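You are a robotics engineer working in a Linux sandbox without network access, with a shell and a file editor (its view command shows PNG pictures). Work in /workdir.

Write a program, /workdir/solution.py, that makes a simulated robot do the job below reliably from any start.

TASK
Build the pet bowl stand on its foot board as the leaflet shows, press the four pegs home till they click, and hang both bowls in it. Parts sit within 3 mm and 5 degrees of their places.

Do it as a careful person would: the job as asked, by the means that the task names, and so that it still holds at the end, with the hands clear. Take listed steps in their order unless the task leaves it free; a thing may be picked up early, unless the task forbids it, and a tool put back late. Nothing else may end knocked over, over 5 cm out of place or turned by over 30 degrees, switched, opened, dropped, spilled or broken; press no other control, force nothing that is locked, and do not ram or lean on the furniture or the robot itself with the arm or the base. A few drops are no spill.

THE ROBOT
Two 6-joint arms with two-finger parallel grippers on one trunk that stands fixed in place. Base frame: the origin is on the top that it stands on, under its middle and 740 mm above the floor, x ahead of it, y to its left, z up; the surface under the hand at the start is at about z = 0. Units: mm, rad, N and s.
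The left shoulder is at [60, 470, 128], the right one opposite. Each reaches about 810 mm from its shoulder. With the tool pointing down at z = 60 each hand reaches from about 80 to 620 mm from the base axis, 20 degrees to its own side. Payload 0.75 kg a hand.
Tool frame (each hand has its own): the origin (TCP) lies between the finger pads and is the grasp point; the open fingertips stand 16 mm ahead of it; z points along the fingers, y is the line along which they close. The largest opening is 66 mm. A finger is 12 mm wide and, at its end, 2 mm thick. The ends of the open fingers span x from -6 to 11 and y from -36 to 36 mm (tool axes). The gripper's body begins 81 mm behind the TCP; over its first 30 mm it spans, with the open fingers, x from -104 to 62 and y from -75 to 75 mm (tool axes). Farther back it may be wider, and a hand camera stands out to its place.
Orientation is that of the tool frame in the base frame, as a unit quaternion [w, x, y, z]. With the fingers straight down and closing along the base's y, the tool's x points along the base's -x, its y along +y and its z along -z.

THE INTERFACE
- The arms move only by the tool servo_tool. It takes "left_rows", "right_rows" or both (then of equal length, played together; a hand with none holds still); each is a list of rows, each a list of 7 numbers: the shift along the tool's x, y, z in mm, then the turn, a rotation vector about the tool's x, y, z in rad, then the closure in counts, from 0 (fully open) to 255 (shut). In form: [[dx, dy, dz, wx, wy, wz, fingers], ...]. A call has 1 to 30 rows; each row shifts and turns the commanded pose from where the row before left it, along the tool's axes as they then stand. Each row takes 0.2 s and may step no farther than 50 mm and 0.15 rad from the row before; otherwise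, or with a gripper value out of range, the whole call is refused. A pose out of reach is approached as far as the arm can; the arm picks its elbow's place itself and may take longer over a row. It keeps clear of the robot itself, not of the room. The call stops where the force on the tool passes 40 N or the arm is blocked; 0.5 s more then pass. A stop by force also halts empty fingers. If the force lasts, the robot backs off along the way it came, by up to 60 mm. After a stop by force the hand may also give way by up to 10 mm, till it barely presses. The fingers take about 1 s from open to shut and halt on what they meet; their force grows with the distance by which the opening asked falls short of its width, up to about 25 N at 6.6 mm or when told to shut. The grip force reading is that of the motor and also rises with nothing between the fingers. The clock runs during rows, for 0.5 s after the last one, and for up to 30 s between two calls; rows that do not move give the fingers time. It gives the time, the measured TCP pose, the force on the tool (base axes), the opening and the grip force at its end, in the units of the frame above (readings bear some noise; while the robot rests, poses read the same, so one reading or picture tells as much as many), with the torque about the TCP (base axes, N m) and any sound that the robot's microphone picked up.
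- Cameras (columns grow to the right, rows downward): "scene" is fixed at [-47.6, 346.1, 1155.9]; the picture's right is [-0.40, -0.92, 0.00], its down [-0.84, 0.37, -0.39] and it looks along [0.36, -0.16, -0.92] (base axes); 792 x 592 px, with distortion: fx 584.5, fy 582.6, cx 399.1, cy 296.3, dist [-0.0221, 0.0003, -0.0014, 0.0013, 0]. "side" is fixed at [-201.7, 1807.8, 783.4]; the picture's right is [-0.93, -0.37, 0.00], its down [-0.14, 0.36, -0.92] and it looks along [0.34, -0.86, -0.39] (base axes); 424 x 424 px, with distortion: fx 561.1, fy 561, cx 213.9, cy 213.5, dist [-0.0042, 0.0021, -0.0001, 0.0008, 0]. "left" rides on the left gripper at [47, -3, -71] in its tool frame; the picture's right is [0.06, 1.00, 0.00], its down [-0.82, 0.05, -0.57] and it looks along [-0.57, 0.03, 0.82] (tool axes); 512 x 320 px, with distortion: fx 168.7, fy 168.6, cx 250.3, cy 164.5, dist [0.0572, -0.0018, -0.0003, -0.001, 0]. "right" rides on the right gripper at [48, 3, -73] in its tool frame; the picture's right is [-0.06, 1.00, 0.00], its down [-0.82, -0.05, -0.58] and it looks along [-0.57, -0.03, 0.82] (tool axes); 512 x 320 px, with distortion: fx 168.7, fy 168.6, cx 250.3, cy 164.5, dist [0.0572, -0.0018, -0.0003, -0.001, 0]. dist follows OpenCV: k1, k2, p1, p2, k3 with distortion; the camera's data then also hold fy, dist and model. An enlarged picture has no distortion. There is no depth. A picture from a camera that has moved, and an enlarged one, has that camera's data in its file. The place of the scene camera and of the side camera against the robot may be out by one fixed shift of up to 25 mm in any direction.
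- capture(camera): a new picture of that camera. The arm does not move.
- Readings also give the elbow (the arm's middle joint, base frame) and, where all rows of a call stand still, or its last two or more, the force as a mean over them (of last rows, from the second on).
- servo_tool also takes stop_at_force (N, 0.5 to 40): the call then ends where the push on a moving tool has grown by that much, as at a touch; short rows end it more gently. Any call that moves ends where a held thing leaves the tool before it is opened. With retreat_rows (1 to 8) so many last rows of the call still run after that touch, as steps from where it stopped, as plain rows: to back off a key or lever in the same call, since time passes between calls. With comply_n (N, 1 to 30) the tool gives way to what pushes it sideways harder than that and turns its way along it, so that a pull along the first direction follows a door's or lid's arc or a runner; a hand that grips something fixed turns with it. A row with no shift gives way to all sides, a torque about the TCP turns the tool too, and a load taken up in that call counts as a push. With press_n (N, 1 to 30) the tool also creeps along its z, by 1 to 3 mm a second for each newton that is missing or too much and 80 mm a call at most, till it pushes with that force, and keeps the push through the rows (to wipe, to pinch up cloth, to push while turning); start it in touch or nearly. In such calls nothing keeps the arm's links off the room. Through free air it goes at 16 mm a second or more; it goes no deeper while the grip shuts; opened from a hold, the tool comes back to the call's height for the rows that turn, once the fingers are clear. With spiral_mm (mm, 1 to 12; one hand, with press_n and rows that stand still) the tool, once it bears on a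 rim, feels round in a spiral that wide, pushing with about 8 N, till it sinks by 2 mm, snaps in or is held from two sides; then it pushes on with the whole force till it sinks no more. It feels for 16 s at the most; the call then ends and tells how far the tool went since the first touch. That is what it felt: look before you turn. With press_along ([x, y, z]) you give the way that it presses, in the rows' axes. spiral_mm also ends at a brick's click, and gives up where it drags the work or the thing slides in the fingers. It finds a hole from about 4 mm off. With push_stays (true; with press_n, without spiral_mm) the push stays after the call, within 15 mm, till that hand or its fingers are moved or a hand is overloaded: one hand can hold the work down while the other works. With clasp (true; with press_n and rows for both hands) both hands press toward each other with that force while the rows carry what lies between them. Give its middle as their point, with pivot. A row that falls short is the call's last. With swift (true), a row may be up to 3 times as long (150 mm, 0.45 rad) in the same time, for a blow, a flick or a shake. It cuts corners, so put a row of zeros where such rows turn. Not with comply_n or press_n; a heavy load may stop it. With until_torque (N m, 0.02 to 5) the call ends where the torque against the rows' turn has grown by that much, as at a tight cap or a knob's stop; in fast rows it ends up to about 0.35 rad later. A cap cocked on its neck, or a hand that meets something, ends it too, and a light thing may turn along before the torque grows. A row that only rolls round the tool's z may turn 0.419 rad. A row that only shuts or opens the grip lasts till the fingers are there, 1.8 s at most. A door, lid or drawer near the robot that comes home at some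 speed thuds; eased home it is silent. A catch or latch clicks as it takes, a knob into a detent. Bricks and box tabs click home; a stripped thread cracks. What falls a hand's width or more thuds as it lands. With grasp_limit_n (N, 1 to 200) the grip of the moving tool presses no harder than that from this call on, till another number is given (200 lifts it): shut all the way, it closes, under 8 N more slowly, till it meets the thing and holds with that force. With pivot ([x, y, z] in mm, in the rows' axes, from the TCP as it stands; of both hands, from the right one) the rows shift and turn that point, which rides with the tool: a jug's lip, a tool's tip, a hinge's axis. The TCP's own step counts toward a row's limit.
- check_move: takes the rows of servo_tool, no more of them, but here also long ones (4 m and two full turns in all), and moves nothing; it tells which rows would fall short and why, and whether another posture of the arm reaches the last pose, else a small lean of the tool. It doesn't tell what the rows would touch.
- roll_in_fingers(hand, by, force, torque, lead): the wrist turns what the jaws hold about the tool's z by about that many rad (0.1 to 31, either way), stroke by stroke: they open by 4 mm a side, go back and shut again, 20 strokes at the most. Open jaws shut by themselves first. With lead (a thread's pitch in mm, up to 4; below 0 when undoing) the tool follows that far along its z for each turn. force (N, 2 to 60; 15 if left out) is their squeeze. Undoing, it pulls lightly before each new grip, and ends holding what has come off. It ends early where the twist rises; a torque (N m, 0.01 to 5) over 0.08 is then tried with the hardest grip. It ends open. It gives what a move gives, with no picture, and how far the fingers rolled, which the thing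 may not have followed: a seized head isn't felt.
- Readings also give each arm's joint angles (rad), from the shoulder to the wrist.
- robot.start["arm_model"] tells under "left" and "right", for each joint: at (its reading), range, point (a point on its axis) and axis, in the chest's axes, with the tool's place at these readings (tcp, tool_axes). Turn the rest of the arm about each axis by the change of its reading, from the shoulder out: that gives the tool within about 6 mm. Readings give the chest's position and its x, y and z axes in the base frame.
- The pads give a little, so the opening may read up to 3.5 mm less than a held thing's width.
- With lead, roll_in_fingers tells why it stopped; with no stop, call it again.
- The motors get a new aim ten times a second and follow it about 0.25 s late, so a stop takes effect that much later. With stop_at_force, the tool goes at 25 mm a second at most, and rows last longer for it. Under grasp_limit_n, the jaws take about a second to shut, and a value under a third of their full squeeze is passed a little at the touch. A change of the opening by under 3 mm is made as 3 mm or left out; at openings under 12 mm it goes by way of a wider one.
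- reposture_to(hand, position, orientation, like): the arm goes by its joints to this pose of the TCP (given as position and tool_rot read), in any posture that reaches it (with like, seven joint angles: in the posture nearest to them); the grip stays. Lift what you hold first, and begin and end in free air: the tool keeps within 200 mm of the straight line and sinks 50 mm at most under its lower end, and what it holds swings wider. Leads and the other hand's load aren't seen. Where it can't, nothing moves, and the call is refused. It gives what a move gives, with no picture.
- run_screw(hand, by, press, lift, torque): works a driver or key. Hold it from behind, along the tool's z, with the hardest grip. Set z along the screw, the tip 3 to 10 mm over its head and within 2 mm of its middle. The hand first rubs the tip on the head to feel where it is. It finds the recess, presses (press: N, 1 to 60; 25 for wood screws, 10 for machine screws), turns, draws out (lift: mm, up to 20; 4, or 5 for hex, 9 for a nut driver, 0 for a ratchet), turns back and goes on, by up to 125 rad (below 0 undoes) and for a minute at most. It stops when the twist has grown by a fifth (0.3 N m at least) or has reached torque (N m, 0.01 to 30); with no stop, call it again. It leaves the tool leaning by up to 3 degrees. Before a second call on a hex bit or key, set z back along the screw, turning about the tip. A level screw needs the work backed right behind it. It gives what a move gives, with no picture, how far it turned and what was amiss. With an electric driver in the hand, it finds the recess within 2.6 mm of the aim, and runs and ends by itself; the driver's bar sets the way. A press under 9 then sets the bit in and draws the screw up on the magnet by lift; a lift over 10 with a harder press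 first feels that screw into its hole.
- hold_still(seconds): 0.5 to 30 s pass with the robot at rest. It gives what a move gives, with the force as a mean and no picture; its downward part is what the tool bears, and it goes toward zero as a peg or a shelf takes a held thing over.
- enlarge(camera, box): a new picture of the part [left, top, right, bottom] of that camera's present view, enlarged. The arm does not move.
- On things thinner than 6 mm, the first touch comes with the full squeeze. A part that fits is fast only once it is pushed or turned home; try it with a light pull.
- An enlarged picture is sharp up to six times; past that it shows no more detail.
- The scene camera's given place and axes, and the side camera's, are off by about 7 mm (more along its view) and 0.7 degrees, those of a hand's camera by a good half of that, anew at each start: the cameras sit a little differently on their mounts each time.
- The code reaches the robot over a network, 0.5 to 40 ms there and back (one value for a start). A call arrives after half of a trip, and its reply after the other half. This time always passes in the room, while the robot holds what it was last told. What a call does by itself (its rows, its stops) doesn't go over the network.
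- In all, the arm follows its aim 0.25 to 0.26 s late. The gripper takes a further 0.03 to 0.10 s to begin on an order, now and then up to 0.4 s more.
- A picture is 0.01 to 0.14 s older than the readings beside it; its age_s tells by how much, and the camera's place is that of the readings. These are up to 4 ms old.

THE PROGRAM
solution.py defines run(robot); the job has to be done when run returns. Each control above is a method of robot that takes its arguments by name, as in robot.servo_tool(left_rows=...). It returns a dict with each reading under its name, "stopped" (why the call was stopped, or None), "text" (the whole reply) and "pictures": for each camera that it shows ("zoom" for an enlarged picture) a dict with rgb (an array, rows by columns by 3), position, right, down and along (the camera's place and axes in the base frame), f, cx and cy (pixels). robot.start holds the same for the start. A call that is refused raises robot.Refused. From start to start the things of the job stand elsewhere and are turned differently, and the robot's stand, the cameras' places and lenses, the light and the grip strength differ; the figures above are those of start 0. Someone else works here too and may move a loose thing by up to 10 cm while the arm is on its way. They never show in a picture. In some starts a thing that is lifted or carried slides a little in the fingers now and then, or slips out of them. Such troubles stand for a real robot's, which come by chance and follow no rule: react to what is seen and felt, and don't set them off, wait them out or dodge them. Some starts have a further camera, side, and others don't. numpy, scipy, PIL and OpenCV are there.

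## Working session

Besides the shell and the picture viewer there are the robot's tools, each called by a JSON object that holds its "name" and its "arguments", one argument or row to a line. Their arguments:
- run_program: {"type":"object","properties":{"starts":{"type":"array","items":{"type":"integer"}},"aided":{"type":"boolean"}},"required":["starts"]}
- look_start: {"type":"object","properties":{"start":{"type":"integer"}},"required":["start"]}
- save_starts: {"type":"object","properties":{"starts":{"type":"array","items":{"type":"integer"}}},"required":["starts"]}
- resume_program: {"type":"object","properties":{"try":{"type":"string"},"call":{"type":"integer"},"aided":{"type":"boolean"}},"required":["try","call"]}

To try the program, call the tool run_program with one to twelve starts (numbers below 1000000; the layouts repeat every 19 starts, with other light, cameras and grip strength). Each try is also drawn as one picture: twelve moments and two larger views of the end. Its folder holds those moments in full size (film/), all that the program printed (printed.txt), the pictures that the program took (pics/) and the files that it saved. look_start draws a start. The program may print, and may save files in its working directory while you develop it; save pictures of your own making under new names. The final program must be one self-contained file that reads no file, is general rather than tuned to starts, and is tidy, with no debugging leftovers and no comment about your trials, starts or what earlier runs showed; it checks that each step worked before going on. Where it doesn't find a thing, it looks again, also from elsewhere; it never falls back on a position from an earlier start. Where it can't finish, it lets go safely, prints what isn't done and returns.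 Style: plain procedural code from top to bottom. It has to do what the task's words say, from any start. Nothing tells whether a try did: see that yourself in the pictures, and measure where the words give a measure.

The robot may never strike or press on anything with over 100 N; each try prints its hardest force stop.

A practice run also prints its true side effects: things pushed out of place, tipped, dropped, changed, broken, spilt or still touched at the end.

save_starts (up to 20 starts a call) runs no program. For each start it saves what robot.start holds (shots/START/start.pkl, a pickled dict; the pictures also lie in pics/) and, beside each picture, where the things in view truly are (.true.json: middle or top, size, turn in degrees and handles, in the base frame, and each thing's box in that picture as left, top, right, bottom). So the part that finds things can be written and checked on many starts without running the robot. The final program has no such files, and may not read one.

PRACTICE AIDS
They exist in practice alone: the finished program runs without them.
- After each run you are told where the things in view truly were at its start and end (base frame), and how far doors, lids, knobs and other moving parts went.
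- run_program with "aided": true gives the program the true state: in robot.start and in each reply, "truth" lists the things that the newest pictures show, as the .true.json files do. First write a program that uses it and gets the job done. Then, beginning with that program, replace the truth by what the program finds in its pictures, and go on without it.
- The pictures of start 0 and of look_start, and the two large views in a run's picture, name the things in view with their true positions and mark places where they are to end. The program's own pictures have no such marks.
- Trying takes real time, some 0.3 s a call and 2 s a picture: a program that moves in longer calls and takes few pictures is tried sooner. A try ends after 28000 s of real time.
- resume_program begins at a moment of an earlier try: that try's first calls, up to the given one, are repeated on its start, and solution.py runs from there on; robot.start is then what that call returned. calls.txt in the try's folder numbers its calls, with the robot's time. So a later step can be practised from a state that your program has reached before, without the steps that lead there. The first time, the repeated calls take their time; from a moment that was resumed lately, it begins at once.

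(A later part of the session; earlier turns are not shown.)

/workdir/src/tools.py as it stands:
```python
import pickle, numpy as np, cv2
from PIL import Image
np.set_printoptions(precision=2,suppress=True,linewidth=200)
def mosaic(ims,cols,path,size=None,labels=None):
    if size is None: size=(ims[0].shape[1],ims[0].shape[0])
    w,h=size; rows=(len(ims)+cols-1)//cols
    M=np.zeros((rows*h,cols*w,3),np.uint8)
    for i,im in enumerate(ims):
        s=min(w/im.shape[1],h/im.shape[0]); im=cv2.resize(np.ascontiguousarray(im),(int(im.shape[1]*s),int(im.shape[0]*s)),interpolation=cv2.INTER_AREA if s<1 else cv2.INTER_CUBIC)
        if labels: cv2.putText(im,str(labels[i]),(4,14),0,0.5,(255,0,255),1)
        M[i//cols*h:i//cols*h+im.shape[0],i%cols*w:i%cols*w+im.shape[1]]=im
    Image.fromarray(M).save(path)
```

```bash
cd /workdir && cat src/g_belief.py src/h_move.py
```

```text
# ---------------------------------------------------------------- where everything is: one Kalman filter over a tree of frames

state = {}
things = {}
arms = {}
WOBBLE, JITTER = doubt(0.7, 0.2), doubt(0.1, 0.03)
FIT_NOISE = doubt(0.15, 0.1)


def hang(name, parent, T, cov, **more):
    """Enters a frame afresh, with its pose relative to its parent (None is the room)."""
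    if name not in things:
        n = len(state['cov'])
        state['cov'] = np.pad(state['cov'], (0, 6))
        things[name] = dict(at=slice(n, n + 6), gain=np.eye(6))
    things[name].update(parent=parent, T=T, **more)
    at = things[name]['at']
    state['cov'][at], state['cov'][:, at] = 0, 0
    state['cov'][at, at] = cov


def loosen(name, cov):
    at = things[name]['at']
    state['cov'][at, at] += cov


def locate(name):
    return np.eye(4) if name is None else locate(things[name]['parent']) @ things[name]['T']


def sensitivity(name):
    """How the filter's errors move a frame, in its own axes."""
    if name is None:
        return np.zeros((6, len(state['cov'])))
    thing = things[name]
    J = adjoint(inv(thing['T'])) @ sensitivity(thing['parent'])
    J[:, thing['at']] += thing['gain']
    return J


def relative(name, frame):
    """The pose of one frame in another, its sensitivity and its covariance."""
    T = inv(locate(frame)) @ locate(name)
    H = sensitivity(name) - adjoint(inv(T)) @ sensitivity(frame)
    return T, H, H @ state['cov'] @ H.T


def rehang(name, parent, cov):
    """Lets a frame ride with another parent from now on, keeping what is known of it."""
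    T, H, _ = relative(name, parent)
    P, at = state['cov'], things[name]['at']
    P[at] = H @ P
    P[:, at] = P @ H.T
    things[name].update(parent=parent, T=T)
    loosen(name, cov)


def correct(H, info, pull):
    """The filter's update for a measurement given by its information matrix and vector."""
    P = state['cov']
    K = P @ H.T @ np.linalg.inv(np.eye(6) + info @ H @ P @ H.T)
    P = P - K @ info @ H @ P
    state['cov'], change = (P + P.T) / 2, K @ pull
    for thing in things.values():
        thing['T'] = thing['T'] @ twist(thing['gain'] @ change[thing['at']])
    for hand, arm in arms.items():
        arm['offsets'] = arm['offsets'] + change[things[hand + ' arm']['at']]


def expect(name, frame, T, cov):
    """Tells the filter about where a frame must be in another."""
    now, H, _ = relative(name, frame)
    info = np.linalg.inv(cov)
    correct(H, info, info @ untwist(inv(now) @ T))


def note_joints(hand, q):
    """Takes in a joint reading. What the arm's model misses changes as the arm travels."""
    arm, node, tool = arms[hand], things[hand + ' arm'], things[hand]
    T = fk(hand, q + arm['offsets'])
    far, angle = gap(T, node['T'])
    keep = np.exp(-far / 400 - angle / 80)
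    arm['q'], node['T'] = q, T
    node['gain'] = np.kron(np.eye(2), T[:3, :3].T) @ jacobian(hand, q + arm['offsets'])
    tool['T'] = twist(keep * untwist(tool['T']))
    state['cov'][tool['at']] *= keep
    state['cov'][:, tool['at']] *= keep
    loosen(hand, (1 - keep ** 2) * WOBBLE + min(1.0, far + 3 * angle) * JITTER)


def parts(*kinds):
    return [name for name, thing in things.items() if 'kind' in thing and (not kinds or thing['kind'] in kinds)]


def kind_of(name):
    return things[name]['kind']


def held(hand):
    return next((name for name in parts() if things[name]['parent'] == hand), None)


def joints(hand):
    return arms[hand]['q'] + arms[hand]['offsets']


def part_bodies(name, T=None):
    T = locate(name) if T is None else T
    return [(s, T @ U) for s, U in HULLS[kind_of(name)]]


def arm_bodies(hand, q=None, width=None, load=None):
    """The solids of an arm and of its load, given as (part, pose in the tool's frame)."""
    base = things[hand + ' base']['T']
    upper, fore, _, tool = (base @ T for T in link_frames(hand, joints(hand) if q is None else q))
    tool = tool @ things[hand]['T']
    bodies = [(UPPER_ARM, upper), (FOREARM, fore)] + hand_bodies(tool, arms[hand]['width'] if width is None else width)
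    return (part_bodies(load[0], tool @ load[1]) if load else []) + bodies


def room_bodies(skip=()):
    """Everything but the arms and the parts named."""
    fixed = [(s, things[hand + ' base']['T'] @ pose(SHOULDER[hand])) for hand in SIDE for s in PEDESTAL]
    loose = [body for name in parts() if name not in skip and not things[name]['lost'] for body in part_bodies(name)]
    return [(BENCH_TOP, np.eye(4)), (POST, np.eye(4))] + fixed + state['fixtures'] + loose


# ---------------------------------------------------------------- looking

def take_picture(camera, points=None, most=6.0):
    """A picture, enlarged so far that it just shows the points."""
    robot, lens, frame = state['robot'], state['lens'][camera], camera + ' camera'
    size, zoom = np.array(lens['rgb'].shape[1::-1]), 1.0
    if points is not None:
        uv = project(dict(lens, T=locate(frame)), points).clip(0, size)
        zoom = min(most, (size / (np.ptp(uv, axis=0) + 6)).min())
    if zoom > 1.15:
        corner = ((uv.min(0) + uv.max(0) - size / zoom) / 2).clip(0, size - size / zoom)
        picture = robot.enlarge(camera=camera, box=[int(v) for v in np.r_[corner, corner + size / zoom]])['pictures']['zoom']
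    else:
        picture = robot.capture(camera=camera)['pictures'][camera]
    view = as_view(picture)
    if camera in SIDE:
        q = ik(camera, view['T'] @ inv(arms[camera]['mount']), arms[camera]['q'])
        if q is not None and np.abs(q - arms[camera]['q']).max() < 0.03:
            note_joints(camera, q)
    return dict(view, T=locate(frame), frame=frame, grey=lens['grey'])


def screens(view, name):
    """The walls that may stand between a picture's camera and a part."""
    walls = [walls_of(room_bodies([name])[1:], -0.3)]
    for hand in SIDE:
        own, bodies = view['frame'] == hand + ' camera', arm_bodies(hand)
        margin = 0.7 if own else 0.7 + 2 * np.sqrt(np.diag(relative(hand, view['frame'])[2])[:3].max())
        walls.append(walls_of(bodies[:-1] if own else bodies, min(margin, 6)))
    walls, reach = np.concatenate(walls), np.linalg.norm(SHAPES[kind_of(name)]['half']) + 25
    h = heights(walls, [view['T'][:3, 3], locate(name)[:3, 3]])
    return walls[~((h[..., 0] > 0) & (h[..., 1] > reach)).any(1) & (h[..., 0].max(1) > 0)]


def observe(view, name, shape=None, least=0.6):
    """Matches a part's edges in a picture and corrects the filter: True or False, None if it hardly shows."""
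    view['T'], T = locate(view['frame']), locate(name)
    shape, walls = (shape, None) if shape else (SHAPES[kind_of(name)], screens(view, name))
    P, N, outline, _, _, scale = edges_in_view(view, shape, T, walls)
    if outline.sum() < 12 or scale[outline].sum() < 25:
        return None
    _, H, cov = relative(name, view['frame'])
    prior = 2 * cov + doubt(0.4, 0.2)
    across = np.c_[N, np.cross(P, N)]
    U, unsure = T, np.sqrt(((across @ prior) * across).sum(1).mean())
    if unsure > 1.6:
        U = search(view, shape, T, prior, walls, 900 if unsure > 6 else 300)[0]
    U, post, share = refine([view], shape, U, T, prior, walls, min(1.5, 1.2 * unsure))
    shift = untwist(inv(T) @ U)
    if share < least or shift @ np.linalg.solve(prior, shift) > 30:
        return False
    info = np.linalg.inv(post) - np.linalg.inv(prior)
    soften = np.linalg.inv(np.eye(6) + info @ FIT_NOISE)
    correct(H, soften @ info, soften @ np.linalg.solve(post, shift))
    return True


def look(camera, names, points=None, most=6.0):
    """Takes a picture and observes these parts in it, in their order."""
    view = take_picture(camera, points, most)
    return {name: observe(view, name) for name in names if not things[name]['lost']}


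def nearby(camera, count=4):
    """The parts that look largest from a camera."""
    view = dict(state['lens'][camera], T=locate(camera + ' camera'))
    seen = {name: apply(inv(view['T']), locate(name)[:3, 3]) for name in parts() if not things[name]['lost']}
    size = {name: max(SHAPES[kind_of(name)]['half']) / np.linalg.norm(p) for name, p in seen.items()
            if p[2] > 30 and in_picture(view, pixels(view, p), -40)}
    return sorted(size, key=size.get, reverse=True)[:count]


def corners_of(name, grow=0.0):
    return apply(locate(name), (np.array(list(np.ndindex(2, 2, 2))) * 2 - 1) * np.add(SHAPES[kind_of(name)]['half'], grow))


# ---------------------------------------------------------------- moving joints that stick

STIFFNESS = np.array([43., 265, 227, 10.4, 37, 10.4])
LAG_MEAN = np.array([[0, 0, 2.5, 0], [0, -20, 9, 6], [-2.5, 0, 7.5, 0], [0, 0, 2.5, 0], [0, 0, 3, 0], [0, 0, 2.5, 0]]) * 1e-3
LAG_SPREAD = np.array([[2, 0, 2, 0], [6, 6, 4, 4], [4, 3, 3, 2], [3, 0, 2, 0], [3, 0, 2, 0], [3, 0, 2, 0]]) * 1e-3
LAG_DRIFT = np.array([1, 3, 2.5, 2, 2.5, 1.5]) * 1e-3
RESTING = np.array([-0.5, -0.7, 2.05, 0, 1.6, 0])
PARKED = np.array([-1.75, 0.45, 1.05, 0, 1.64, 0])


def lag_terms(q, ways):
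    """A joint trails its command by a sag and, the way it moves, by friction; both grow with the reach."""
    fore = FORE * np.sin(q[1] + q[2])
    reach = np.array([0, (UPPER * np.sin(q[1] + CRANK) + fore) / 400, fore / 300, 0, 0, 0])
    return np.column_stack([np.ones(6), reach, ways, ways * reach])


def lag(hand, q, ways):
    return (lag_terms(q, ways) * arms[hand]['lag']).sum(1)


def learn_lag(hand, aim, ways, travel):
    arm = arms[hand]
    terms, miss = lag_terms(arm['q'], ways), aim - arm['q'] - lag(hand, arm['q'], ways)
    for j, (h, P) in enumerate(zip(terms, arm['lag cov'])):
        P[0, 0] += LAG_DRIFT[j] ** 2 * min(1.0, 0.03 + travel / 150)
        if ways[j]:
            gain = P @ h / (h @ P @ h + 2e-3 ** 2)
            arm['lag'][j] += gain * np.clip(miss[j], -0.012, 0.012)
            P -= np.outer(gain, h @ P)


def note_reply(reply):
    state['reply'] = reply
    for hand, arm in arms.items():
        note_joints(hand, read_joints(reply, hand))
        arm['width'] = reply[hand + '_gripper_width']


def play(aims, **options):
    """Commands each hand through its list of joint angles; tells why the call stopped, if it did."""
    poses = {hand: [arms[hand]['aim']] + [fk(hand, q) for q in qs] for hand, qs in aims.items()}
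    rows = {hand: [] for hand in aims}
    for i in range(max(map(len, aims.values()))):
        ends = {hand: (P[min(i, len(P) - 1)], P[min(i + 1, len(P) - 1)]) for hand, P in poses.items()}
        n = 1 + int(max(np.max(np.divide(gap(A, B), (49, 8.4))) for A, B in ends.values()))
        for hand, (A, B) in ends.items():
            for k in range(n):
                step = untwist(inv(blend(A, B, k / n)) @ blend(A, B, (k + 1) / n))
                rows[hand].append([float(v) for v in step] + [arms[hand]['closure']])
    for first in range(0, max(map(len, rows.values())), 30):
        reply = state['robot'].servo_tool(**{hand + '_rows': r[first:first + 30] for hand, r in rows.items()}, **options)
        note_reply(reply)
        if reply['stopped']:
            for hand in aims:
                arms[hand].update(aim=read_pose(reply, hand), adrift=True)
            return reply['stopped']
    for hand, P in poses.items():
        arms[hand]['aim'] = P[-1]
    return None


def reset_command(hand):
    """In free air, makes the arm's commanded pose known again."""
    arm = arms[hand]
    q = arm['q'] + lag(hand, arm['q'], np.zeros(6))
    T = fk(hand, q)
    x, y, z, w = Rotation.from_matrix(T[:3, :3]).as_quat()
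    try:
        note_reply(state['robot'].reposture_to(hand=hand, position=T[:3, 3].tolist(), orientation=[float(v) for v in (w, x, y, z)],
                                               like=np.insert(q, 2, 0).tolist()))
        arm.update(aim=T, adrift=False)
    except state['robot'].Refused:
        arm['lag cov'][:, 0, 0] += 0.01 ** 2


def paced(hand, path, pace):
    """Commands for a path of true joint angles, eased in and out, and the way each joint ends up moving."""
    path = np.array([joints(hand)] + list(path)) - arms[hand]['offsets']
    poses = [fk(hand, q) for q in path]
    along = np.r_[0, np.cumsum([np.max(np.divide(gap(A, B), (46, 7.8))) + 1e-9 for A, B in zip(poses, poses[1:])])]
    n = int(np.ceil(along[-1] / pace + 1.2))
    speed = np.minimum(1, np.minimum((np.arange(n) + 1) / 1.7, (n - np.arange(n)) / 2.7))
    qs = np.column_stack([np.interp(np.r_[0, np.cumsum(speed)] / speed.sum(), along / along[-1], column) for column in path.T])
    ways = np.sign(np.diff(qs, axis=0)) * (np.abs(np.diff(qs, axis=0)) > 3e-4)
    aims = [q + lag(hand, q, way) for q, way in zip(qs[1:], ways)]
    return aims + aims[-1:], ways[-1] * (np.abs(qs[-1] - qs[max(0, n - 3)]) > 0.008)


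def follow(paths, pace=1.0, free=True, **options):
    """Moves each hand along its path; only in free air does this teach the lags."""
    plans = {hand: paced(hand, path, pace) for hand, path in paths.items()}
    before = {hand: locate(hand) for hand in paths}
    stopped = play({hand: aims for hand, (aims, _) in plans.items()}, **options)
    for hand, (aims, ways) in plans.items():
        if free and not stopped:
            learn_lag(hand, aims[-1], ways, gap(before[hand], locate(hand))[0])
    return stopped


def flange_goal(hand, T):
    return inv(things[hand + ' base']['T']) @ T @ inv(things[hand]['T'])


def solve(hand, T, near=None, margin=0.12):
    """True joint angles for a tool pose, well within the limits and away from the singular postures."""
    q = ik(hand, flange_goal(hand, T), near)
    if q is None or (q < Q_MIN + margin).any() or (q > Q_MAX - margin).any() or q[2] < 0.3 + 1.5 * margin or q[4] < 2.5 * margin:
        return None
    return q


def straight(hand, q, A, B, margin=0.12):
    """The joint path that takes the tool in a line from A, where the arm is at q, to B."""
    path, n = [], 1 + int(np.max(np.divide(gap(A, B), (15, 5))))
    for i in range(n):
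        last, q = q, solve(hand, blend(A, B, (i + 1) / n), q, margin)
        if q is None or np.abs(q - last).max() > 0.4:
            return None
        path.append(q)
    return path


def slide(hand, T, pace=0.5, **options):
    """Moves the tool in a line to T; tells what went wrong, if anything."""
    path = straight(hand, joints(hand), locate(hand), T, 0.03)
    return follow({hand: path}, pace, **options) if path else 'out of reach'


def shortfall(hand, T, point):
    now = locate(hand)
    return np.r_[apply(T, point) - apply(now, point), rotvec(T @ inv(now))]


def settle(hand, T, point, within, tries=5):
    """Nudges the joints till a point of the tool is where T puts it, to within (level mm, height mm, tilt and turn in degrees)."""
    arm, boost = arms[hand], np.zeros(6)
    limit = np.r_[within[0], within[0], within[1], np.radians([within[2], within[2], within[3]])]
    for attempt in range(tries + 1):
        miss = shortfall(hand, T, point)
        good = np.abs(miss) < limit
        if good.all() or attempt == tries:
            return good.all()
        J, q = jacobian(hand, joints(hand), point), arm['q']
        step = np.zeros(6)
        if not good[3:].all():
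            step = np.linalg.solve(J, miss)
            step[3:] *= np.abs(step[3:]) > 0.5 * limit[3:].min()
        if good[2]:
            miss[2] = 0
        step[:3] = np.linalg.solve(J[:3, :3], miss[:3] - J[:3, 3:] @ step[3:])
        step[:3] *= np.abs(step[:3]) * np.linalg.norm(J[:3, :3] / limit[:3, None], axis=0) > 0.4
        step *= min(1.0, 0.06 / np.abs(step).max(initial=1e-9))
        ways = np.sign(step)
        aim = q + step + lag(hand, q, ways) + ways * np.maximum(boost * ways, 0)
        if play({hand: [aim, aim]}):
            return False
        moved = (arm['q'] - q) * ways > 0.001
        boost = np.where(moved, 0, ways * (np.maximum(boost * ways, 0) + 0.0015))
        learn_lag(hand, aim, ways * moved, 0)


def set_fingers(hand, width):
    arms[hand]['closure'] = int(np.clip(round((66 - width) / 0.2588), 0, 255))


def grip(hand, width):
    """Opens or shuts the fingers with the arm at rest, and tells the opening they come to."""
    set_fingers(hand, width)
    note_reply(state['robot'].servo_tool(**{hand + '_rows': [[0, 0, 0, 0, 0, 0, arms[hand]['closure']]]}))
    return arms[hand]['width']


# ---------------------------------------------------------------- finding a free way

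def load_of(hand):
    return (held(hand), things[held(hand)]['T']) if held(hand) else None


def obstacles(hand, skip=()):
    return walls_of(room_bodies([held(hand), *skip]) + arm_bodies(OTHER[hand]))


def room_at(hand, q, walls, width=None, load=None, enough=40.0):
    """The clearance of an arm at q; its upper arm, which starts at its own pedestal, is left out."""
    return clearance([b for b in arm_bodies(hand, q, width, load) if b[0] is not UPPER_ARM], walls, enough)


def route(hand, goal, start=None, skip=()):
    """A joint path to the goal that keeps clear of everything: the direct one, or one arched over it."""
    start = joints(hand) if start is None else start
    walls, load = obstacles(hand, skip), load_of(hand)
    width = max(arms[hand]['width'], 0 if load else 66 - 0.2588 * arms[hand]['closure'])
    ends = [room_at(hand, q, walls, width, load) for q in (start, goal)]
    tips = [fk(hand, q)[:3, 3] for q in (start, goal)]
    n = 8 + int(np.abs((goal - start) * [500, 500, 400, 200, 200, 120]).max() / 20)
    s, rng = np.linspace(0, 1, n + 1)[1:, None], np.random.default_rng(1)
    arch = np.minimum(1, np.minimum(s, 1 - s) / 0.3)
    arch = arch * (2 - arch)
    bulges = [np.array([0, -a, -b, 0, 0, 0]) for a, b in ((0, 0), (0.08, 0.05), (0.16, 0.1), (0.3, 0.1), (0.3, -0.15), (0.45, 0.2), (0.6, -0.1))]
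    bulges += list(rng.normal([0, -0.35, 0, 0, 0, 0], [0.3, 0.25, 0.3, 0.3, 0.3, 0.3], (40, 6)))
    for wanted in (25, 12):
        for i, bulge in enumerate(bulges):
            share = s if i == 0 else s * s * (3 - 2 * s)
            path = start + share * (goal - start) + arch * bulge
            if (path < Q_MIN + 0.08).any() or (path > Q_MAX - 0.08).any() or path[:, 2].min() < 0.35 or path[:, 4].min() < min(0.25, start[4]):
                continue
            for q in path[rng.permutation(n)]:
                tip = fk(hand, q)[:3, 3]
                need = min([wanted] + [end - 2 + 0.15 * np.linalg.norm(tip - p) for end, p in zip(ends, tips)])
                if room_at(hand, q, walls, width, load, need + 1) < need:
                    break
            else:
                return list(path)
    return None


def travel(hand, goal, skip=()):
    """Takes an arm through free air to true joint angles; tells what went wrong, if anything."""
    if arms[hand]['adrift'] and room_at(hand, joints(hand), obstacles(hand), None, load_of(hand)) > 15:
        reset_command(hand)
    if np.abs(goal - joints(hand)).max() < 0.02:
        return None
    path = route(hand, goal, skip=skip)
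    return follow({hand: path}) if path else 'no free way'


def withdraw(posture, hands=tuple(SIDE)):
    """Takes the arms, together if that is safe, to a posture out of the way."""
    hands = [hand for hand in hands if np.abs(posture - joints(hand)).max() > 0.15]
    paths = {hand: route(hand, posture) for hand in hands if not arms[hand]['adrift']}
    if len(paths) == 2 and all(paths.values()) and all(min(SIDE[h] * -fk(h, q)[1, 3] for q in paths[h]) > 120 for h in SIDE):
        follow(paths)
    for hand in hands + hands[:1]:
        if np.abs(posture - joints(hand)).max() > 0.15:
            travel(hand, posture)
```

```bash
cd /workdir && cat src/i_map.py src/x_dev.py; cat tmp/meas.py; ls tmp; ls runs/012_start0 runs/012_start0/dbg
```

```text
# ---------------------------------------------------------------- the survey, and getting to know the arms

WOOD = ['top', 'leg', 'long rail', 'end rail', 'cross rail']
AT_REST = (1e3, 1e3, 0.15), (0.1, 0.1, 1e3)


def begin(robot):
    """Sets up the filter from the first readings."""
    for table in (state, things, arms):
        table.clear()
    lenses = {camera: as_view(robot.start['pictures'][camera]) for camera in ('scene', 'left', 'right')}
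    state.update(robot=robot, reply=robot.start, cov=np.zeros((0, 0)), lens=lenses, fixtures=[])
    for lens in lenses.values():
        lens['grey'] = bench_colour(lens)
    hang('scene camera', None, lenses['scene']['T'], doubt((14, 14, 18), 0.8))
    for hand in SIDE:
        q = read_joints(robot.start, hand)
        T, mount = fk(hand, q), inv(fk(hand, q)) @ lenses[hand]['T']
        arms[hand] = dict(q=q, offsets=np.zeros(6), mount=mount, width=robot.start[hand + '_gripper_width'], closure=0, aim=T, adrift=True,
                          lag=LAG_MEAN.copy(), **{'lag cov': np.array([np.diag(s ** 2) for s in LAG_SPREAD])})
        hang(hand + ' base', None, np.eye(4), spread(np.eye(4), (6, 6, 3), (0.15, 0.15, 0.4), pose(SHOULDER[hand])))
        hang(hand + ' arm', hand + ' base', T, np.diag(np.radians([0.01, 0.4, 0.5, 2.2, 2.2, 2.2]) ** 2))
        hang(hand, hand + ' arm', np.eye(4), WOBBLE)
        hang(hand + ' camera', hand, mount, doubt(2.8, 0.5))
        hang(hand + ' fingers', hand, np.eye(4), doubt(0.01, 0.01))
    note_reply(robot.start)


def bench_picture():
    """The whole bench from the scene camera, put together from enlarged pictures."""
    lens = dict(state['lens']['scene'], T=locate('scene camera'))
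    uv = project(lens, np.array(list(itertools.product(range(BENCH[0], BENCH[1], 20), range(BENCH[2], BENCH[3], 20), [0.0]))))
    uv, size = uv[in_picture(lens, uv)], np.array(lens['rgb'].shape[1::-1]) / 2.4
    lo, hi = uv.min(0), np.maximum(uv.max(0), uv.min(0) + size)
    starts = [np.linspace(a, b - s, int(np.ceil((b - a) / (s - 12)))) for a, b, s in zip(lo, hi, size)]
    boxes = [np.r_[c, c + size] for c in map(np.array, itertools.product(*starts)) if ((uv > c) & (uv < c + size)).all(1).any()]
    tiles = [as_view(state['robot'].enlarge(camera='scene', box=[int(v) for v in b])['pictures']['zoom']) for b in boxes]
    return dict(stitch(tiles), T=lens['T'], frame='scene camera', grey=lens['grey'])


def unexplained(view, skip=()):
    """The pixels of the bench that no known part covers."""
    area = np.zeros(view['rgb'].shape[:2], np.uint8)
    cv2.fillConvexPoly(area, project(view, [(BENCH[i], BENCH[j], 0) for i, j in ((0, 2), (0, 3), (1, 3), (1, 2))]).astype(np.int32), 1)
    for name in parts():
        if not things[name]['lost'] and kind_of(name) not in skip:
            cv2.fillConvexPoly(area, hull_pixels(view, SHAPES[kind_of(name)], locate(name), 2), 0)
    return area


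def missing(kind):
    """The names of a kind's parts whose place is not known."""
    names = [f'{kind} {i + 1}' if SHAPES[kind]['count'] > 1 else kind for i in range(SHAPES[kind]['count'])]
    return [name for name in names if name not in things or things[name]['lost']]


def enter(view, kind, T, rest):
    """Enters a part found at T, where it must lie as rest does but for a level shift and turn."""
    name, ray = missing(kind)[0], T[:3, 3] - view['T'][:3, 3]
    cov = spread(T, (1, 1, 30), 1e-3, facing(T[:3, 3], ray, EY)) + spread(T, 1e-3, (2, 2, 1))
    hang(name, view['frame'], inv(view['T']) @ T, cov, kind=kind, lost=False, built=False)
    rehang(name, None, 0)
    turn = (T @ inv(rest))[:3, :3]
    level = pose(T[:3, 3] * [1, 1, 0], rot(EZ * np.arctan2(turn[1, 0] - turn[0, 1], turn[0, 0] + turn[1, 1]))) @ rest
    expect(name, None, level, spread(level, *AT_REST) + (kind == 'peg') * doubt(0.3, 2))
    observe(view, name)
    return name


def settle_twin(view, name):
    """Turns a part's frame so that its slots or its notch agree with a picture; tells by what lead."""
    view['T'], T = locate(view['frame']), locate(name)
    U, lead = best_twin([view], SHAPES[kind_of(name)], T, screens(view, name))
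    turn_frame(name, inv(T) @ U)
    return lead


def turn_frame(name, turn):
    at, A = things[name]['at'], adjoint(inv(turn))
    things[name]['T'] = things[name]['T'] @ turn
    state['cov'][at] = A @ state['cov'][at]
    state['cov'][:, at] = state['cov'][:, at] @ A.T


def find_standing_pegs(view):
    """Pegs in their holder show as dark heads over its holes."""
    T, ring = locate('holder'), np.array(ring_points(EZ * 20, 6.5, 1, 1))[:, :3]
    bare = np.median(sample(view['rgb'], project(view, apply(T, [(x, 0, 10) for x in (-80, -44, 0, 44, 80)]))), 0)
    for x, y in HOLDER_HOLES:
        U = pose(apply(T, (x, y, 0)) * [1, 1, 0] + EZ * 25)
        head = np.median(sample(view['rgb'], project(view, apply(U, ring))), 0)
        known = any(gap(locate(name), U)[0] < 10 for name in parts('peg') if not things[name]['lost'])
        if head[1] < 0.65 * bare[1] and missing('peg') and not known:
            enter(view, 'peg', U, pose(EZ * 25))


def gather(view, kinds, level=0.0):
    """Enters the missing parts of these kinds that a picture from above shows lying at a level."""
    kinds = [kind for kind in kinds if missing(kind)]
    if kinds:
        view['T'] = locate(view['frame'])
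        loose = min(1.0, np.trace(relative(view['frame'], None)[2][3:5, 3:5]) / np.radians(1) ** 2)
        for hit in find_parts(view, kinds, unexplained(view, ['board', 'top'] if level else []), level, loose):
            if missing(hit['kind']):
                name = enter(view, hit['kind'], locate(view['frame']) @ hit['seen'], hit['rest'])
                if 'twins' in SHAPES[hit['kind']]:
                    close = take_picture('scene', corners_of(name, 5))
                    observe(close, name)
                    settle_twin(close, name)


def survey():
    """With the arms out of the way, checks the loose parts and looks for those that are missing."""
    withdraw(PARKED)
    view = bench_picture()
    for name in parts():
        if not things[name]['lost'] and things[name]['parent'] is None and observe(view, name) is False:
            things[name]['lost'] = True
    for kinds in (['board'], WOOD, ['bowl'], ['holder']):
        gather(view, kinds)
    if not missing('holder'):
        find_standing_pegs(view)
    gather(view, ['peg'])
    state['fixtures'] = state['fixtures'] or find_leaflet(view, unexplained(view))


def viewpoint(hand, target, distance, avoid=()):
    """A posture from which a hand's camera sees a point clear of the fingers, unlike the postures to avoid."""
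    rng, walls, best = np.random.default_rng(len(avoid)), obstacles(hand), None
    mount = things[hand + ' camera']['T'][:3, 3]
    for _ in range(300):
        toward = unit(target - SHOULDER[hand])
        T = facing((0, 0, 0), toward * rng.uniform(0, 1.2) - EZ + rng.normal(0, 0.45, 3), rng.normal(size=3))
        T[:3, 3] = target - T[:3, :3] @ (mount + unit([-0.15, 0, 1]) * distance * rng.uniform(0.9, 1.4))
        q = solve(hand, T, margin=0.2)
        if q is None or abs(q[3]) > 1.6 or T[2, 3] < 130 or T[2, 2] > -0.5:
            continue
        unlike = min([np.linalg.norm((q - other)[3:]) for other in avoid], default=0)
        cost = np.abs(q - joints(hand)).max() + np.linalg.norm(T[:3, 3] - target) / 200 - 2 * min(unlike, 1.3)
        if (best is None or cost < best[0]) and room_at(hand, q, walls, 66, load_of(hand)) > 30:
            best = cost, q
    return None if best is None else best[1]


def calibrate(hand):
    """Learns how a hand's camera sits, from its fingers, and how the arm misreads, from known parts; tells if that worked."""
    postures, good = [], 0
    own = sorted(parts(*WOOD), key=lambda name: np.linalg.norm(locate(name)[:3, 3] - SHOULDER[hand] - [250, 150 * SIDE[hand], 0]))
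    for name in ['board', 'board'] + own[:1] + ['board'] * 3:
        q = viewpoint(hand, locate(name)[:3, 3], 260, postures)
        if q is None or travel(hand, q):
            continue
        postures.append(q)
        for width in (25, 66) if np.trace(relative(hand + ' camera', hand)[2][:3, :3]) > 0.5 else ():
            shape = finger_shape(grip(hand, width))
            observe(take_picture(hand), hand + ' fingers', shape, 0.7)
        view = take_picture(hand)
        if observe(view, name, least=0.7):
            good += 1
            for other in nearby(hand, 5):
                if other != name:
                    observe(view, other, least=0.7)
        if good == 3:
            break
    withdraw(RESTING, [hand])
    return good >= 2


# ================================================================ DEV ONLY
import pickle, time, os, sys, traceback, copy
np.set_printoptions(suppress=True, linewidth=200, precision=1)
DEV = dict(calls=[], n=0, out=None, t0=time.process_time(), w0=time.time())
def log(*a):
    if DEV['out'] is None: DEV['out'] = open('dbg.txt', 'w')
    print('%3d %5.0f' % (DEV['n'], state['reply']['t'] if state else 0), *a, file=DEV['out'], flush=True)
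def tw(T):
    x = untwist(T); return np.r_[x[:3], np.degrees(x[3:])]
def sd(C):
    x = np.sqrt(np.abs(np.diag(C))); return np.r_[x[:3], np.degrees(x[3:])]
class Rec:
    def __init__(s, robot): s.r = robot; s.start = robot.start; s.Refused = robot.Refused
    def __getattr__(s, k):
        def f(**kw):
            r = getattr(s.r, k)(**kw); DEV['n'] += 1
            DEV['calls'].append((k, kw, {a: b if a != 'pictures' else {c: {x: y for x, y in p.items() if x != 'rgb'} for c, p in b.items()} for a, b in r.items()}))
            if 'text' in r and not r.get('pictures'):
                head = [l for l in r['text'].split('\n') if not l.startswith(('t:', 'left', 'right', 'chest', 'stops so', 'truth'))]
                if head: log('REPLY', k, head)
            if r.get('truth'): DEV['truth'] = r['truth']
            return r
        return f
def overlay(view, shape, T, colour, walls=None):
    k = 2 if view['rgb'].shape[1] <= 512 else 1
    if 'dbg' not in view:
        view['dbg'] = cv2.resize(view['rgb'].clip(0, 255).astype(np.uint8), None, fx=k, fy=k); view['n'] = DEV['n']
    for u in edges_in_view(view, shape, T, walls)[3]:
        x, y = np.round((u + .5) * k - .5).astype(int); view['dbg'][y:y + 1, x:x + 1] = colour
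    os.makedirs('dbg', exist_ok=True); cv2.imwrite('dbg/%03d.jpg' % view['n'], view['dbg'][..., ::-1], [cv2.IMWRITE_JPEG_QUALITY, 92, cv2.IMWRITE_JPEG_SAMPLING_FACTOR, cv2.IMWRITE_JPEG_SAMPLING_FACTOR_444])
_observe, _refine = observe, refine
def refine(views, shape, T, prior, cov, walls=None, *a):
    r = _refine(views, shape, T, prior, cov, walls, *a); DEV['fit'] = (r, walls, shape); return r
def observe(view, name, *a, **k):
    DEV['fit'] = None; X, _, C = relative(name, view['frame']); T = locate(name); V = locate(view['frame'])
    ok = _observe(view, name, *a, **k)
    if DEV['fit']:
        (U, post, share), walls, shape = DEV['fit']; v = dict(view, T=V)
        if not ok: overlay(v, shape, T, (255, 0, 255), walls)
        overlay(v, shape, U, (0, 0, 255) if ok else (255, 0, 0), walls); view['dbg'], view['n'] = v['dbg'], v['n']
        log('   obs', view['frame'][:5], name, ok, '%.2f' % share, tw(inv(T) @ U), 'prior', sd(C))
    return ok
def checkpoint(tag):
    pickle.dump(({k: v for k, v in state.items() if k != 'robot'}, things, arms, DEV['n']), open('ck_%d.pkl' % DEV['n'], 'wb')); log('CHECKPOINT', tag)
def restore(robot, path):
    s, t, a, DEV['n'] = pickle.load(open(path, 'rb'))
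    for d, e in ((state, s), (things, t), (arms, a)): d.clear(); d.update(e)
    state['robot'] = robot
    if 'left_position' in robot.start: note_reply(robot.start)
def report():
    for n in parts(): log('  part', n, locate(n)[:3, 3], locate(n)[2, :3], things[n]['parent'], 'LOST' if things[n]['lost'] else '')
    for h in SIDE: log('  arm', h, np.degrees(arms[h]['offsets']), 'base', tw(inv(pose(SHOULDER[h])) @ things[h + ' base']['T'] @ pose(SHOULDER[h])), 'mount', tw(inv(arms[h]['mount']) @ things[h + ' camera']['T']), 'lag', (arms[h]['lag'] * 1e3).round().astype(int).tolist())
def traced(name):
    f = globals()[name]
    def g(*a, **k):
        t = time.process_time(); r = f(*a, **k)
        short = lambda x: x if isinstance(x, (str, bool, int, type(None))) else round(float(x), 1) if isinstance(x, (float, np.floating)) else bool(x) if isinstance(x, np.bool_) else '.'
        log(name, *[short(x) for x in a], '->', short(r), 'cpu %.1f' % (time.process_time() - t) if time.process_time() - t > .5 else ''); return r
    globals()[name] = g
def run(robot):
    robot = Rec(robot)
    try:
        main(robot)
    except Exception:
        log(traceback.format_exc()); print(traceback.format_exc()[-600:])
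    finally:
        pickle.dump(DEV['calls'], open('calls.pkl', 'wb'))
        if state: report(); checkpoint('end')
        print('cpu %.0f wall %.0f' % (time.process_time() - DEV['t0'], time.time() - DEV['w0']))
import sys,time; sys.path.insert(0,'src')
import glob; exec(''.join(open(f).read() for f in sorted(glob.glob('src/[a-w]_*.py'))))
from tools import *
def draw(view,shape,T,k=1,im=None,walls=None):
    if im is None: im=cv2.resize(view['rgb'].astype(np.uint8),None,fx=k,fy=k,interpolation=cv2.INTER_CUBIC)
    P,N,O,uv,n,_=edges_in_view(view,shape,T,walls)
    for u,o in zip(uv,O):
        x,y=np.round((u+.5)*k-.5).astype(int); im[y:y+1,x:x+1]=(0,0,255) if o else (255,0,0)
    return im
def board(a=145,b=65,m=8.8,L=170,W=85):
    return dict(block_shape([(-L,L,-W,W,0,24)],[(x-m,x+m,y-m,y+m,6,25) for x in(-a,a) for y in(-b,b)],0.5),material='board')
def report(view,shape,T,O_only=True,R=1.2):
    P,N,O,uv,n,_=edges_in_view(view,shape,T)
    C=inv(view['T'])@T
    sc=((pixels(view,apply(C,P+0.1*N))-uv)*n).sum(1)*10
    off,st=find_edges(view,shape['material'],uv,n,O,int(R*np.median(sc))+1)
    e=off[:,0]; w=st[:,0]
    E=shape['edges']; i=np.argmin(((P[:,None]-E[None,:,:3])**2).sum(2),1); D=E[i,3:6]; Q=E[i,:3]
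    key=[(int(np.abs(d).argmax()),)+tuple(np.round(p*(np.abs(d)<.5),1))+(np.sign(p@np.abs(d)) if abs(p@np.abs(d))>40 and shape['material']=='board' and p[2]>1 and abs(p[0])<169 and abs(p[1])<84 else 0,) for p,d in zip(Q,D)]
    for k in sorted(set(key)):
        m=np.array([q==k for q in key])&(w>0.1)
        if m.sum()>=3 and (O[m].mean()>.5 or not O_only): print('  %s'%'xyz'[k[0]],np.round(Q[m].mean(0),1),'N',np.round(N[m].mean(0),1),'O' if O[m].mean()>.5 else '-',m.sum(),'off %.2f sd %.2f'%(np.median(e[m]/sc[m]),np.std(e[m]/sc[m])))
def load(run):
    LOG,PICS=pickle.load(open(run+'/log.pkl','rb')); st=pickle.load(open('shots/%d/start.pkl'%(int(run.split('start')[1])%19),'rb'))
    grey={c:bench_colour(as_view(p)) for c,p in st['pictures'].items()}
    for p in PICS: p['v']=dict(as_view(p['p']),grey=grey[p['cam']])
    return LOG,PICS
a.png
b.png
cal9.pkl
e.py
e_park.py
meas.py
mount9.pkl
ov0.png
ov12.png
ov16.png
ov4.png
ov8.png
t.py
t2.py
t3.py
t4.py
x_base.py
runs/012_start0:
calls.pkl
calls.txt
ck_49.pkl
dbg
dbg.txt
film
film.png
pics
printed.txt
solution.py

runs/012_start0/dbg:
014.jpg
015.jpg
016.jpg
017.jpg
018.jpg
019.jpg
020.jpg
023.jpg
025.jpg
026.jpg
028.jpg
030.jpg
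035.jpg
037.jpg
038.jpg
040.jpg
042.jpg
044.jpg
046.jpg
048.jpg
```

```bash
cd /workdir && cat tmp/e.py; cut -c1-200 runs/012_start0/dbg.txt; cat runs/012_start0/printed.txt | head -20
```

```text
for n in ('survey','calibrate','travel','gather','settle_twin','withdraw'): traced(n)
def main(robot):
    begin(robot); survey(); log('leaflet',[T[:3,3] for _,T in state['fixtures']])
    print([n for k in SHAPES for n in missing(k)])
    for h in SIDE: print(calibrate(h))
  2     7 travel left . -> None 
  5    15 travel right . -> None 
  5    15 withdraw . -> None 
 14    15    obs scene board True 0.97 [  5.9  -1.9 -16.    0.1   1.1  -0.2] prior [ 4.1  1.8 15.2  0.7  0.7  1. ]
 14    15 gather . . -> None 
 14    15    obs scene end rail 1 True 0.96 [ 0.4  0.1 -2.1 -0.8 -0.1 -0. ] prior [1.3 1.  1.9 0.2 0.2 1. ]
 14    15    obs scene long rail 1 False 0.88 [-2.6 -7.4  1.3 -1.2 -0.3  0.1] prior [1.  1.1 0.7 0.2 0.2 1. ]
 15    15    obs scene long rail 1 False 0.91 [-3.7 -6.   3.6 -2.1  0.1 -0.1] prior [1.  1.1 0.7 0.2 0.2 1. ]
 15    15 settle_twin . long rail 1 -> 1.0 
 15    15    obs scene cross rail True 0.99 [ 0.4 -0.1 -0.3 -0.2 -0.1  0.2] prior [1.1 2.1 2.2 0.2 0.2 1. ]
 15    15    obs scene leg 1 True 0.93 [ 1.8 -0.5 -0.4  0.  -0.4 -0.5] prior [1.6 1.4 1.2 1.  0.2 0.2]
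 16    15    obs scene leg 1 True 0.87 [ 0.5  0.1 -0.3 -0.2 -0.3 -0.6] prior [1.1 0.6 0.4 0.2 0.2 0.2]
 16    15 settle_twin . leg 1 -> 3.7 
 16    15    obs scene end rail 2 False 0.79 [ -6.1 -11.5   0.4  -0.2  -0.1   0.1] prior [1.3 1.2 1.1 0.1 0.2 1. ]
 16    15    obs scene long rail 2 True 0.96 [-0.8  0.5  1.1 -1.1  0.   0.1] prior [1.  1.2 0.6 0.2 0.1 1. ]
 17    15    obs scene long rail 2 False 0.94 [ 0.4  1.   1.8 -1.6  0.1 -0. ] prior [0.3 0.3 0.6 0.1 0.1 0.1]
 17    15 settle_twin . long rail 2 -> 1.8 
 17    15    obs scene leg 2 True 0.91 [-0.6 -4.6 -0.4  0.1 -0.1 -0.1] prior [0.6 1.1 1.1 1.  0.1 0.2]
 18    15    obs scene leg 2 True 0.88 [-0.2  0.3 -0.  -0.2 -0.2 -0.1] prior [0.6 0.3 0.3 0.2 0.1 0.1]
 18    15 settle_twin . leg 2 -> 5.7 
 18    15    obs scene top False 0.94 [-6.5  0.4  8.5  0.8 -0.3 -0.2] prior [1.1 1.  0.7 0.1 0.1 1. ]
 18    15    obs scene leg 3 True 0.89 [-0.1  0.   0.1 -0.1 -0.  -0.2] prior [0.6 1.1 1.1 1.  0.1 0.1]
 19    15    obs scene leg 3 True 0.91 [-0.3  0.4 -0.1 -0.  -0.1  0. ] prior [0.5 0.3 0.3 0.2 0.1 0.1]
 19    15 settle_twin . leg 3 -> 1.0 
 19    15    obs scene leg 4 True 0.95 [-0.5  0.4 -2.2 -0.1 -0.1  0.1] prior [0.5 1.  1.1 1.  0.1 0.1]
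 20    15    obs scene leg 4 True 0.96 [-1.1  0.2  0.5 -0.  -0.2  0.2] prior [0.5 0.2 0.3 0.1 0.1 0.1]
 20    15 settle_twin . leg 4 -> 2.7 
 20    15 gather . . -> None cpu 3.1
 20    15    obs scene bowl 1 True 1.00 [ 0.2 -0.2  0.2  0.   0.1  0. ] prior [1.1 1.1 0.4 0.1 0.1 1. ]
 20    15    obs scene bowl 2 True 1.00 [-0.1 -0.2  0.2  0.   0.   0. ] prior [1.2 1.1 0.5 0.1 0.1 1. ]
 20    15 gather . . -> None 
 20    15    obs scene holder True 0.61 [-0.7 -0.   0.3 -0.1  0.   0. ] prior [1.  1.2 0.5 0.1 0.1 1. ]
 20    15 gather . . -> None 
 20    15    obs scene peg 1 True 0.86 [ 0.2  0.1  0.8 -0.   1.6 -0. ] prior [0.5 1.  1.1 1.  1.4 1.4]
 20    15    obs scene peg 2 True 0.82 [ 0.1  0.1 -0.   0.1  0.1  0. ] prior [0.8 1.2 1.  1.  1.4 1.4]
 20    15    obs scene peg 3 True 0.84 [ 0.1  0.  -0.   0.2  0.2  0. ] prior [0.7 1.  1.1 1.  1.4 1.4]
 20    15    obs scene peg 4 True 0.75 [ 0.   0.  -0.  -0.3 -0.4 -0. ] prior [0.5 1.2 1.  1.  1.4 1.4]
 20    15 gather . . -> None cpu 0.8
 20    15 survey -> None cpu 5.7
 20    15 leaflet [array([618.1, 220. ,   0. ])]
 21    26 travel left . -> None 
 23    27    obs left  left fingers True 0.99 [-5.4 -0.1  9.1  0.2 -0.   0.5] prior [2.9 2.9 2.8 0.5 0.5 0.5]
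 25    28    obs left  left fingers True 1.00 [-0.2  0.2  0.5  0.2 -0.1  0.2] prior [0.3 0.2 0.5 0.2 0.2 0.3]
 26    28    obs left  board True 0.90 [-24.4 -12.7  -1.3  -1.1  -3.1  -0.1] prior [20.2 19.   9.4  2.1  2.3  2.5]
 26    28    obs left  top True 0.78 [-1.5 -1.1  0.   0.1  0.1 -0.5] prior [1.4 1.1 1.4 0.3 0.2 1. ]
 26    28    obs left  long rail 1 True 0.99 [-0.2  8.6  0.2 -0.5  0.1 -0.3] prior [1.1 1.2 0.5 0.2 0.1 1. ]
 26    28    obs left  long rail 2 False 0.65 [ 0.4 -0.8 -0.7  0.   0.1 -0.2] prior [0.7 0.4 0.6 0.2 0.1 0.2]
 27    33 travel left . -> None 
 28    33    obs left  board True 1.00 [ 5.8  4.4  0.5  0.7 -0.2 -0. ] prior [4.1 2.8 1.8 0.6 0.5 0.5]
 28    33    obs left  long rail 1 True 0.84 [ 0.6  0.3  0.3 -0.1 -0.2 -0.1] prior [1.2 0.6 0.9 0.2 0.2 0.2]
 28    33    obs left  long rail 2 True 0.98 [ 0.5 -0.1 -0.5 -0.  -0.2  0. ] prior [0.7 0.5 0.8 0.2 0.2 0.2]
 28    33    obs left  holder True 0.81 [ 0.4  0.2 -0.5  0.  -0.   0.1] prior [0.5 0.5 0.7 0.2 0.2 0.2]
 28    33    obs left  bowl 1 True 1.00 [ 0.   0.1 -0.6  0.1  0.1  0. ] prior [0.7 0.3 0.9 0.2 0.1 1. ]
 29    36 travel left . -> None 
 30    36    obs left  long rail 1 True 0.97 [-3.   0.6 -2.6 -0.5 -0.5  0.2] prior [1.6 1.2 1.1 0.3 0.3 0.3]
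 30    36    obs left  long rail 2 True 0.87 [-0.9 -0.  -0.3  0.3  0.2  0.1] prior [1.1 0.5 0.8 0.2 0.2 0.2]
 30    36    obs left  holder True 0.85 [-1.   0.8 -0.4 -0.1 -0.  -0.1] prior [0.8 0.4 0.7 0.2 0.2 0.2]
 31    41 travel left . -> None 
 31    41 withdraw . . -> None 
 31    41 calibrate left -> True cpu 0.9
 33    50 travel right . -> None 
 35    51    obs right right fingers True 0.76 [-2.5 -1.9 -1.6 -0.2  0.4  0.1] prior [2.9 2.9 2.8 0.5 0.5 0.5]
 37    52    obs right right fingers True 0.80 [-0.4  0.1  0.9 -0.3 -0.1 -0. ] prior [0.3 0.2 0.5 0.2 0.2 0.3]
 38    52    obs right board True 0.72 [  4.9  -4.2 -22.7  -0.9   3.9   0.1] prior [17.3 12.4 12.2  1.8  2.7  2.3]
 38    52    obs right long rail 1 False 0.36 [-0.7  0.  -2.1 -0.3 -0.   0.2] prior [1.1 0.8 1.  0.2 0.2 0.2]
 38    52    obs right top True 0.82 [-2.4 -0.4 -5.5 -1.   0.3  0.6] prior [1.1 0.7 1.1 0.2 0.2 0.3]
 39    54 travel right . -> None 
 40    54    obs right board False 0.82 [ 9.5 -3.9 13.9  1.7 -1.3 -1.8] prior [2.5 1.8 2.8 0.5 0.3 0.5]
 41    58 travel right . -> None 
 42    58    obs right leg 3 False 0.86 [16.1  6.1 -7.2 -1.8 -1.2 -2.5] prior [1.9 4.1 2.2 0.6 0.4 0.8]
 43    61 travel right . -> None 
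 44    61    obs right board False 0.84 [-2.6 -3.  13.7  1.9 -0.8 -1. ] prior [2.3 1.8 2.6 0.5 0.4 0.5]
 45    64 travel right . -> None 
 46    64    obs right board False 1.00 [-4.7 -3.4 10.8  0.6 -0.5 -1.6] prior [2.7 2.2 2.5 0.5 0.4 0.5]
 47    67 travel right . -> None 
 48    67    obs right board False 0.64 [-6.8 -1.7  6.4  1.1  1.1  0.2] prior [1.8 1.5 1.7 0.4 0.4 0.4]
 49    73 travel right . -> None 
 49    73 withdraw . . -> None 
 49    73 calibrate right -> False cpu 1.3
 49    73   part board [248.  264.4  12.2] [-0.  0.  1.] None 
 49    73   part end rail 1 [193.1 702.2  14. ] [ 0. -0.  1.] None 
 49    73   part long rail 1 [474.9 226.1  13.9] [-0.  0. -1.] None 
 49    73   part cross rail [ 582.3 -290.6   10. ] [-0. -0.  1.] None 
 49    73   part leg 1 [ 373.7 -220.8   14.9] [1. 0. 0.] None 
 49    73   part end rail 2 [607.7 668.3  14.1] [0. 0. 1.] None 
 49    73   part long rail 2 [511.4 211.5  14. ] [0. 0. 1.] None 
 49    73   part leg 2 [ 459.1 -138.3   15. ] [1. 0. 0.] None 
 49    73   part top [340.1 536.7   6.9] [ 0. -0.  1.] None 
 49    73   part leg 3 [ 271.8 -233.9   15. ] [1. 0. 0.] None 
 49    73   part leg 4 [ 155.2 -164.8   15.1] [ 1. -0.  0.] None 
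 49    73   part bowl 1 [292.4 -60.3  20.5] [-0.  0.  1.] None 
 49    73   part bowl 2 [ 565.  -105.6   20.5] [-0.  0.  1.] None 
 49    73   part holder [565.9 211.7  10. ] [-0. -0.  1.] None 
 49    73   part peg 1 [356.3  75.1   7.2] [-1.  -0.   0.2] None 
 49    73   part peg 2 [631.8 492.6   7.6] [-1.   0.   0.2] None 
 49    73   part peg 3 [508.8 410.7   7.6] [-1.   0.   0.2] None 
 49    73   part peg 4 [495.8  11.3   7.5] [-1.  -0.   0.2] None 
 49    73   arm left [ 0.   0.4 -0.4 -1.1  2.1  1.9] base [11.7  5.   1.3 -0.1  0.1  0. ] mount [ -0.5   1.  -10.8   0.1   0.5  -0.3] lag [[0, 0, 2, 0], [2, -22, 7, 6], [-4, -1, 7, 0], [4, 0, 5, 0], [
 49    73   arm right [-0.  -0.8 -0.8 -1.2 -2.6 -1.2] base [-9.4 -4.8  5.3  0.1 -0.1  0.7] mount [ 2.  -3.3 -1.1 -0.3 -0.3 -0.3] lag [[0, 0, 2, 0], [4, -22, 11, 10], [-8, -1, 10, 1], [0, 0, 5, 0], [-2
 49    73 CHECKPOINT end
[]
True
False
cpu 8 wall 54
```

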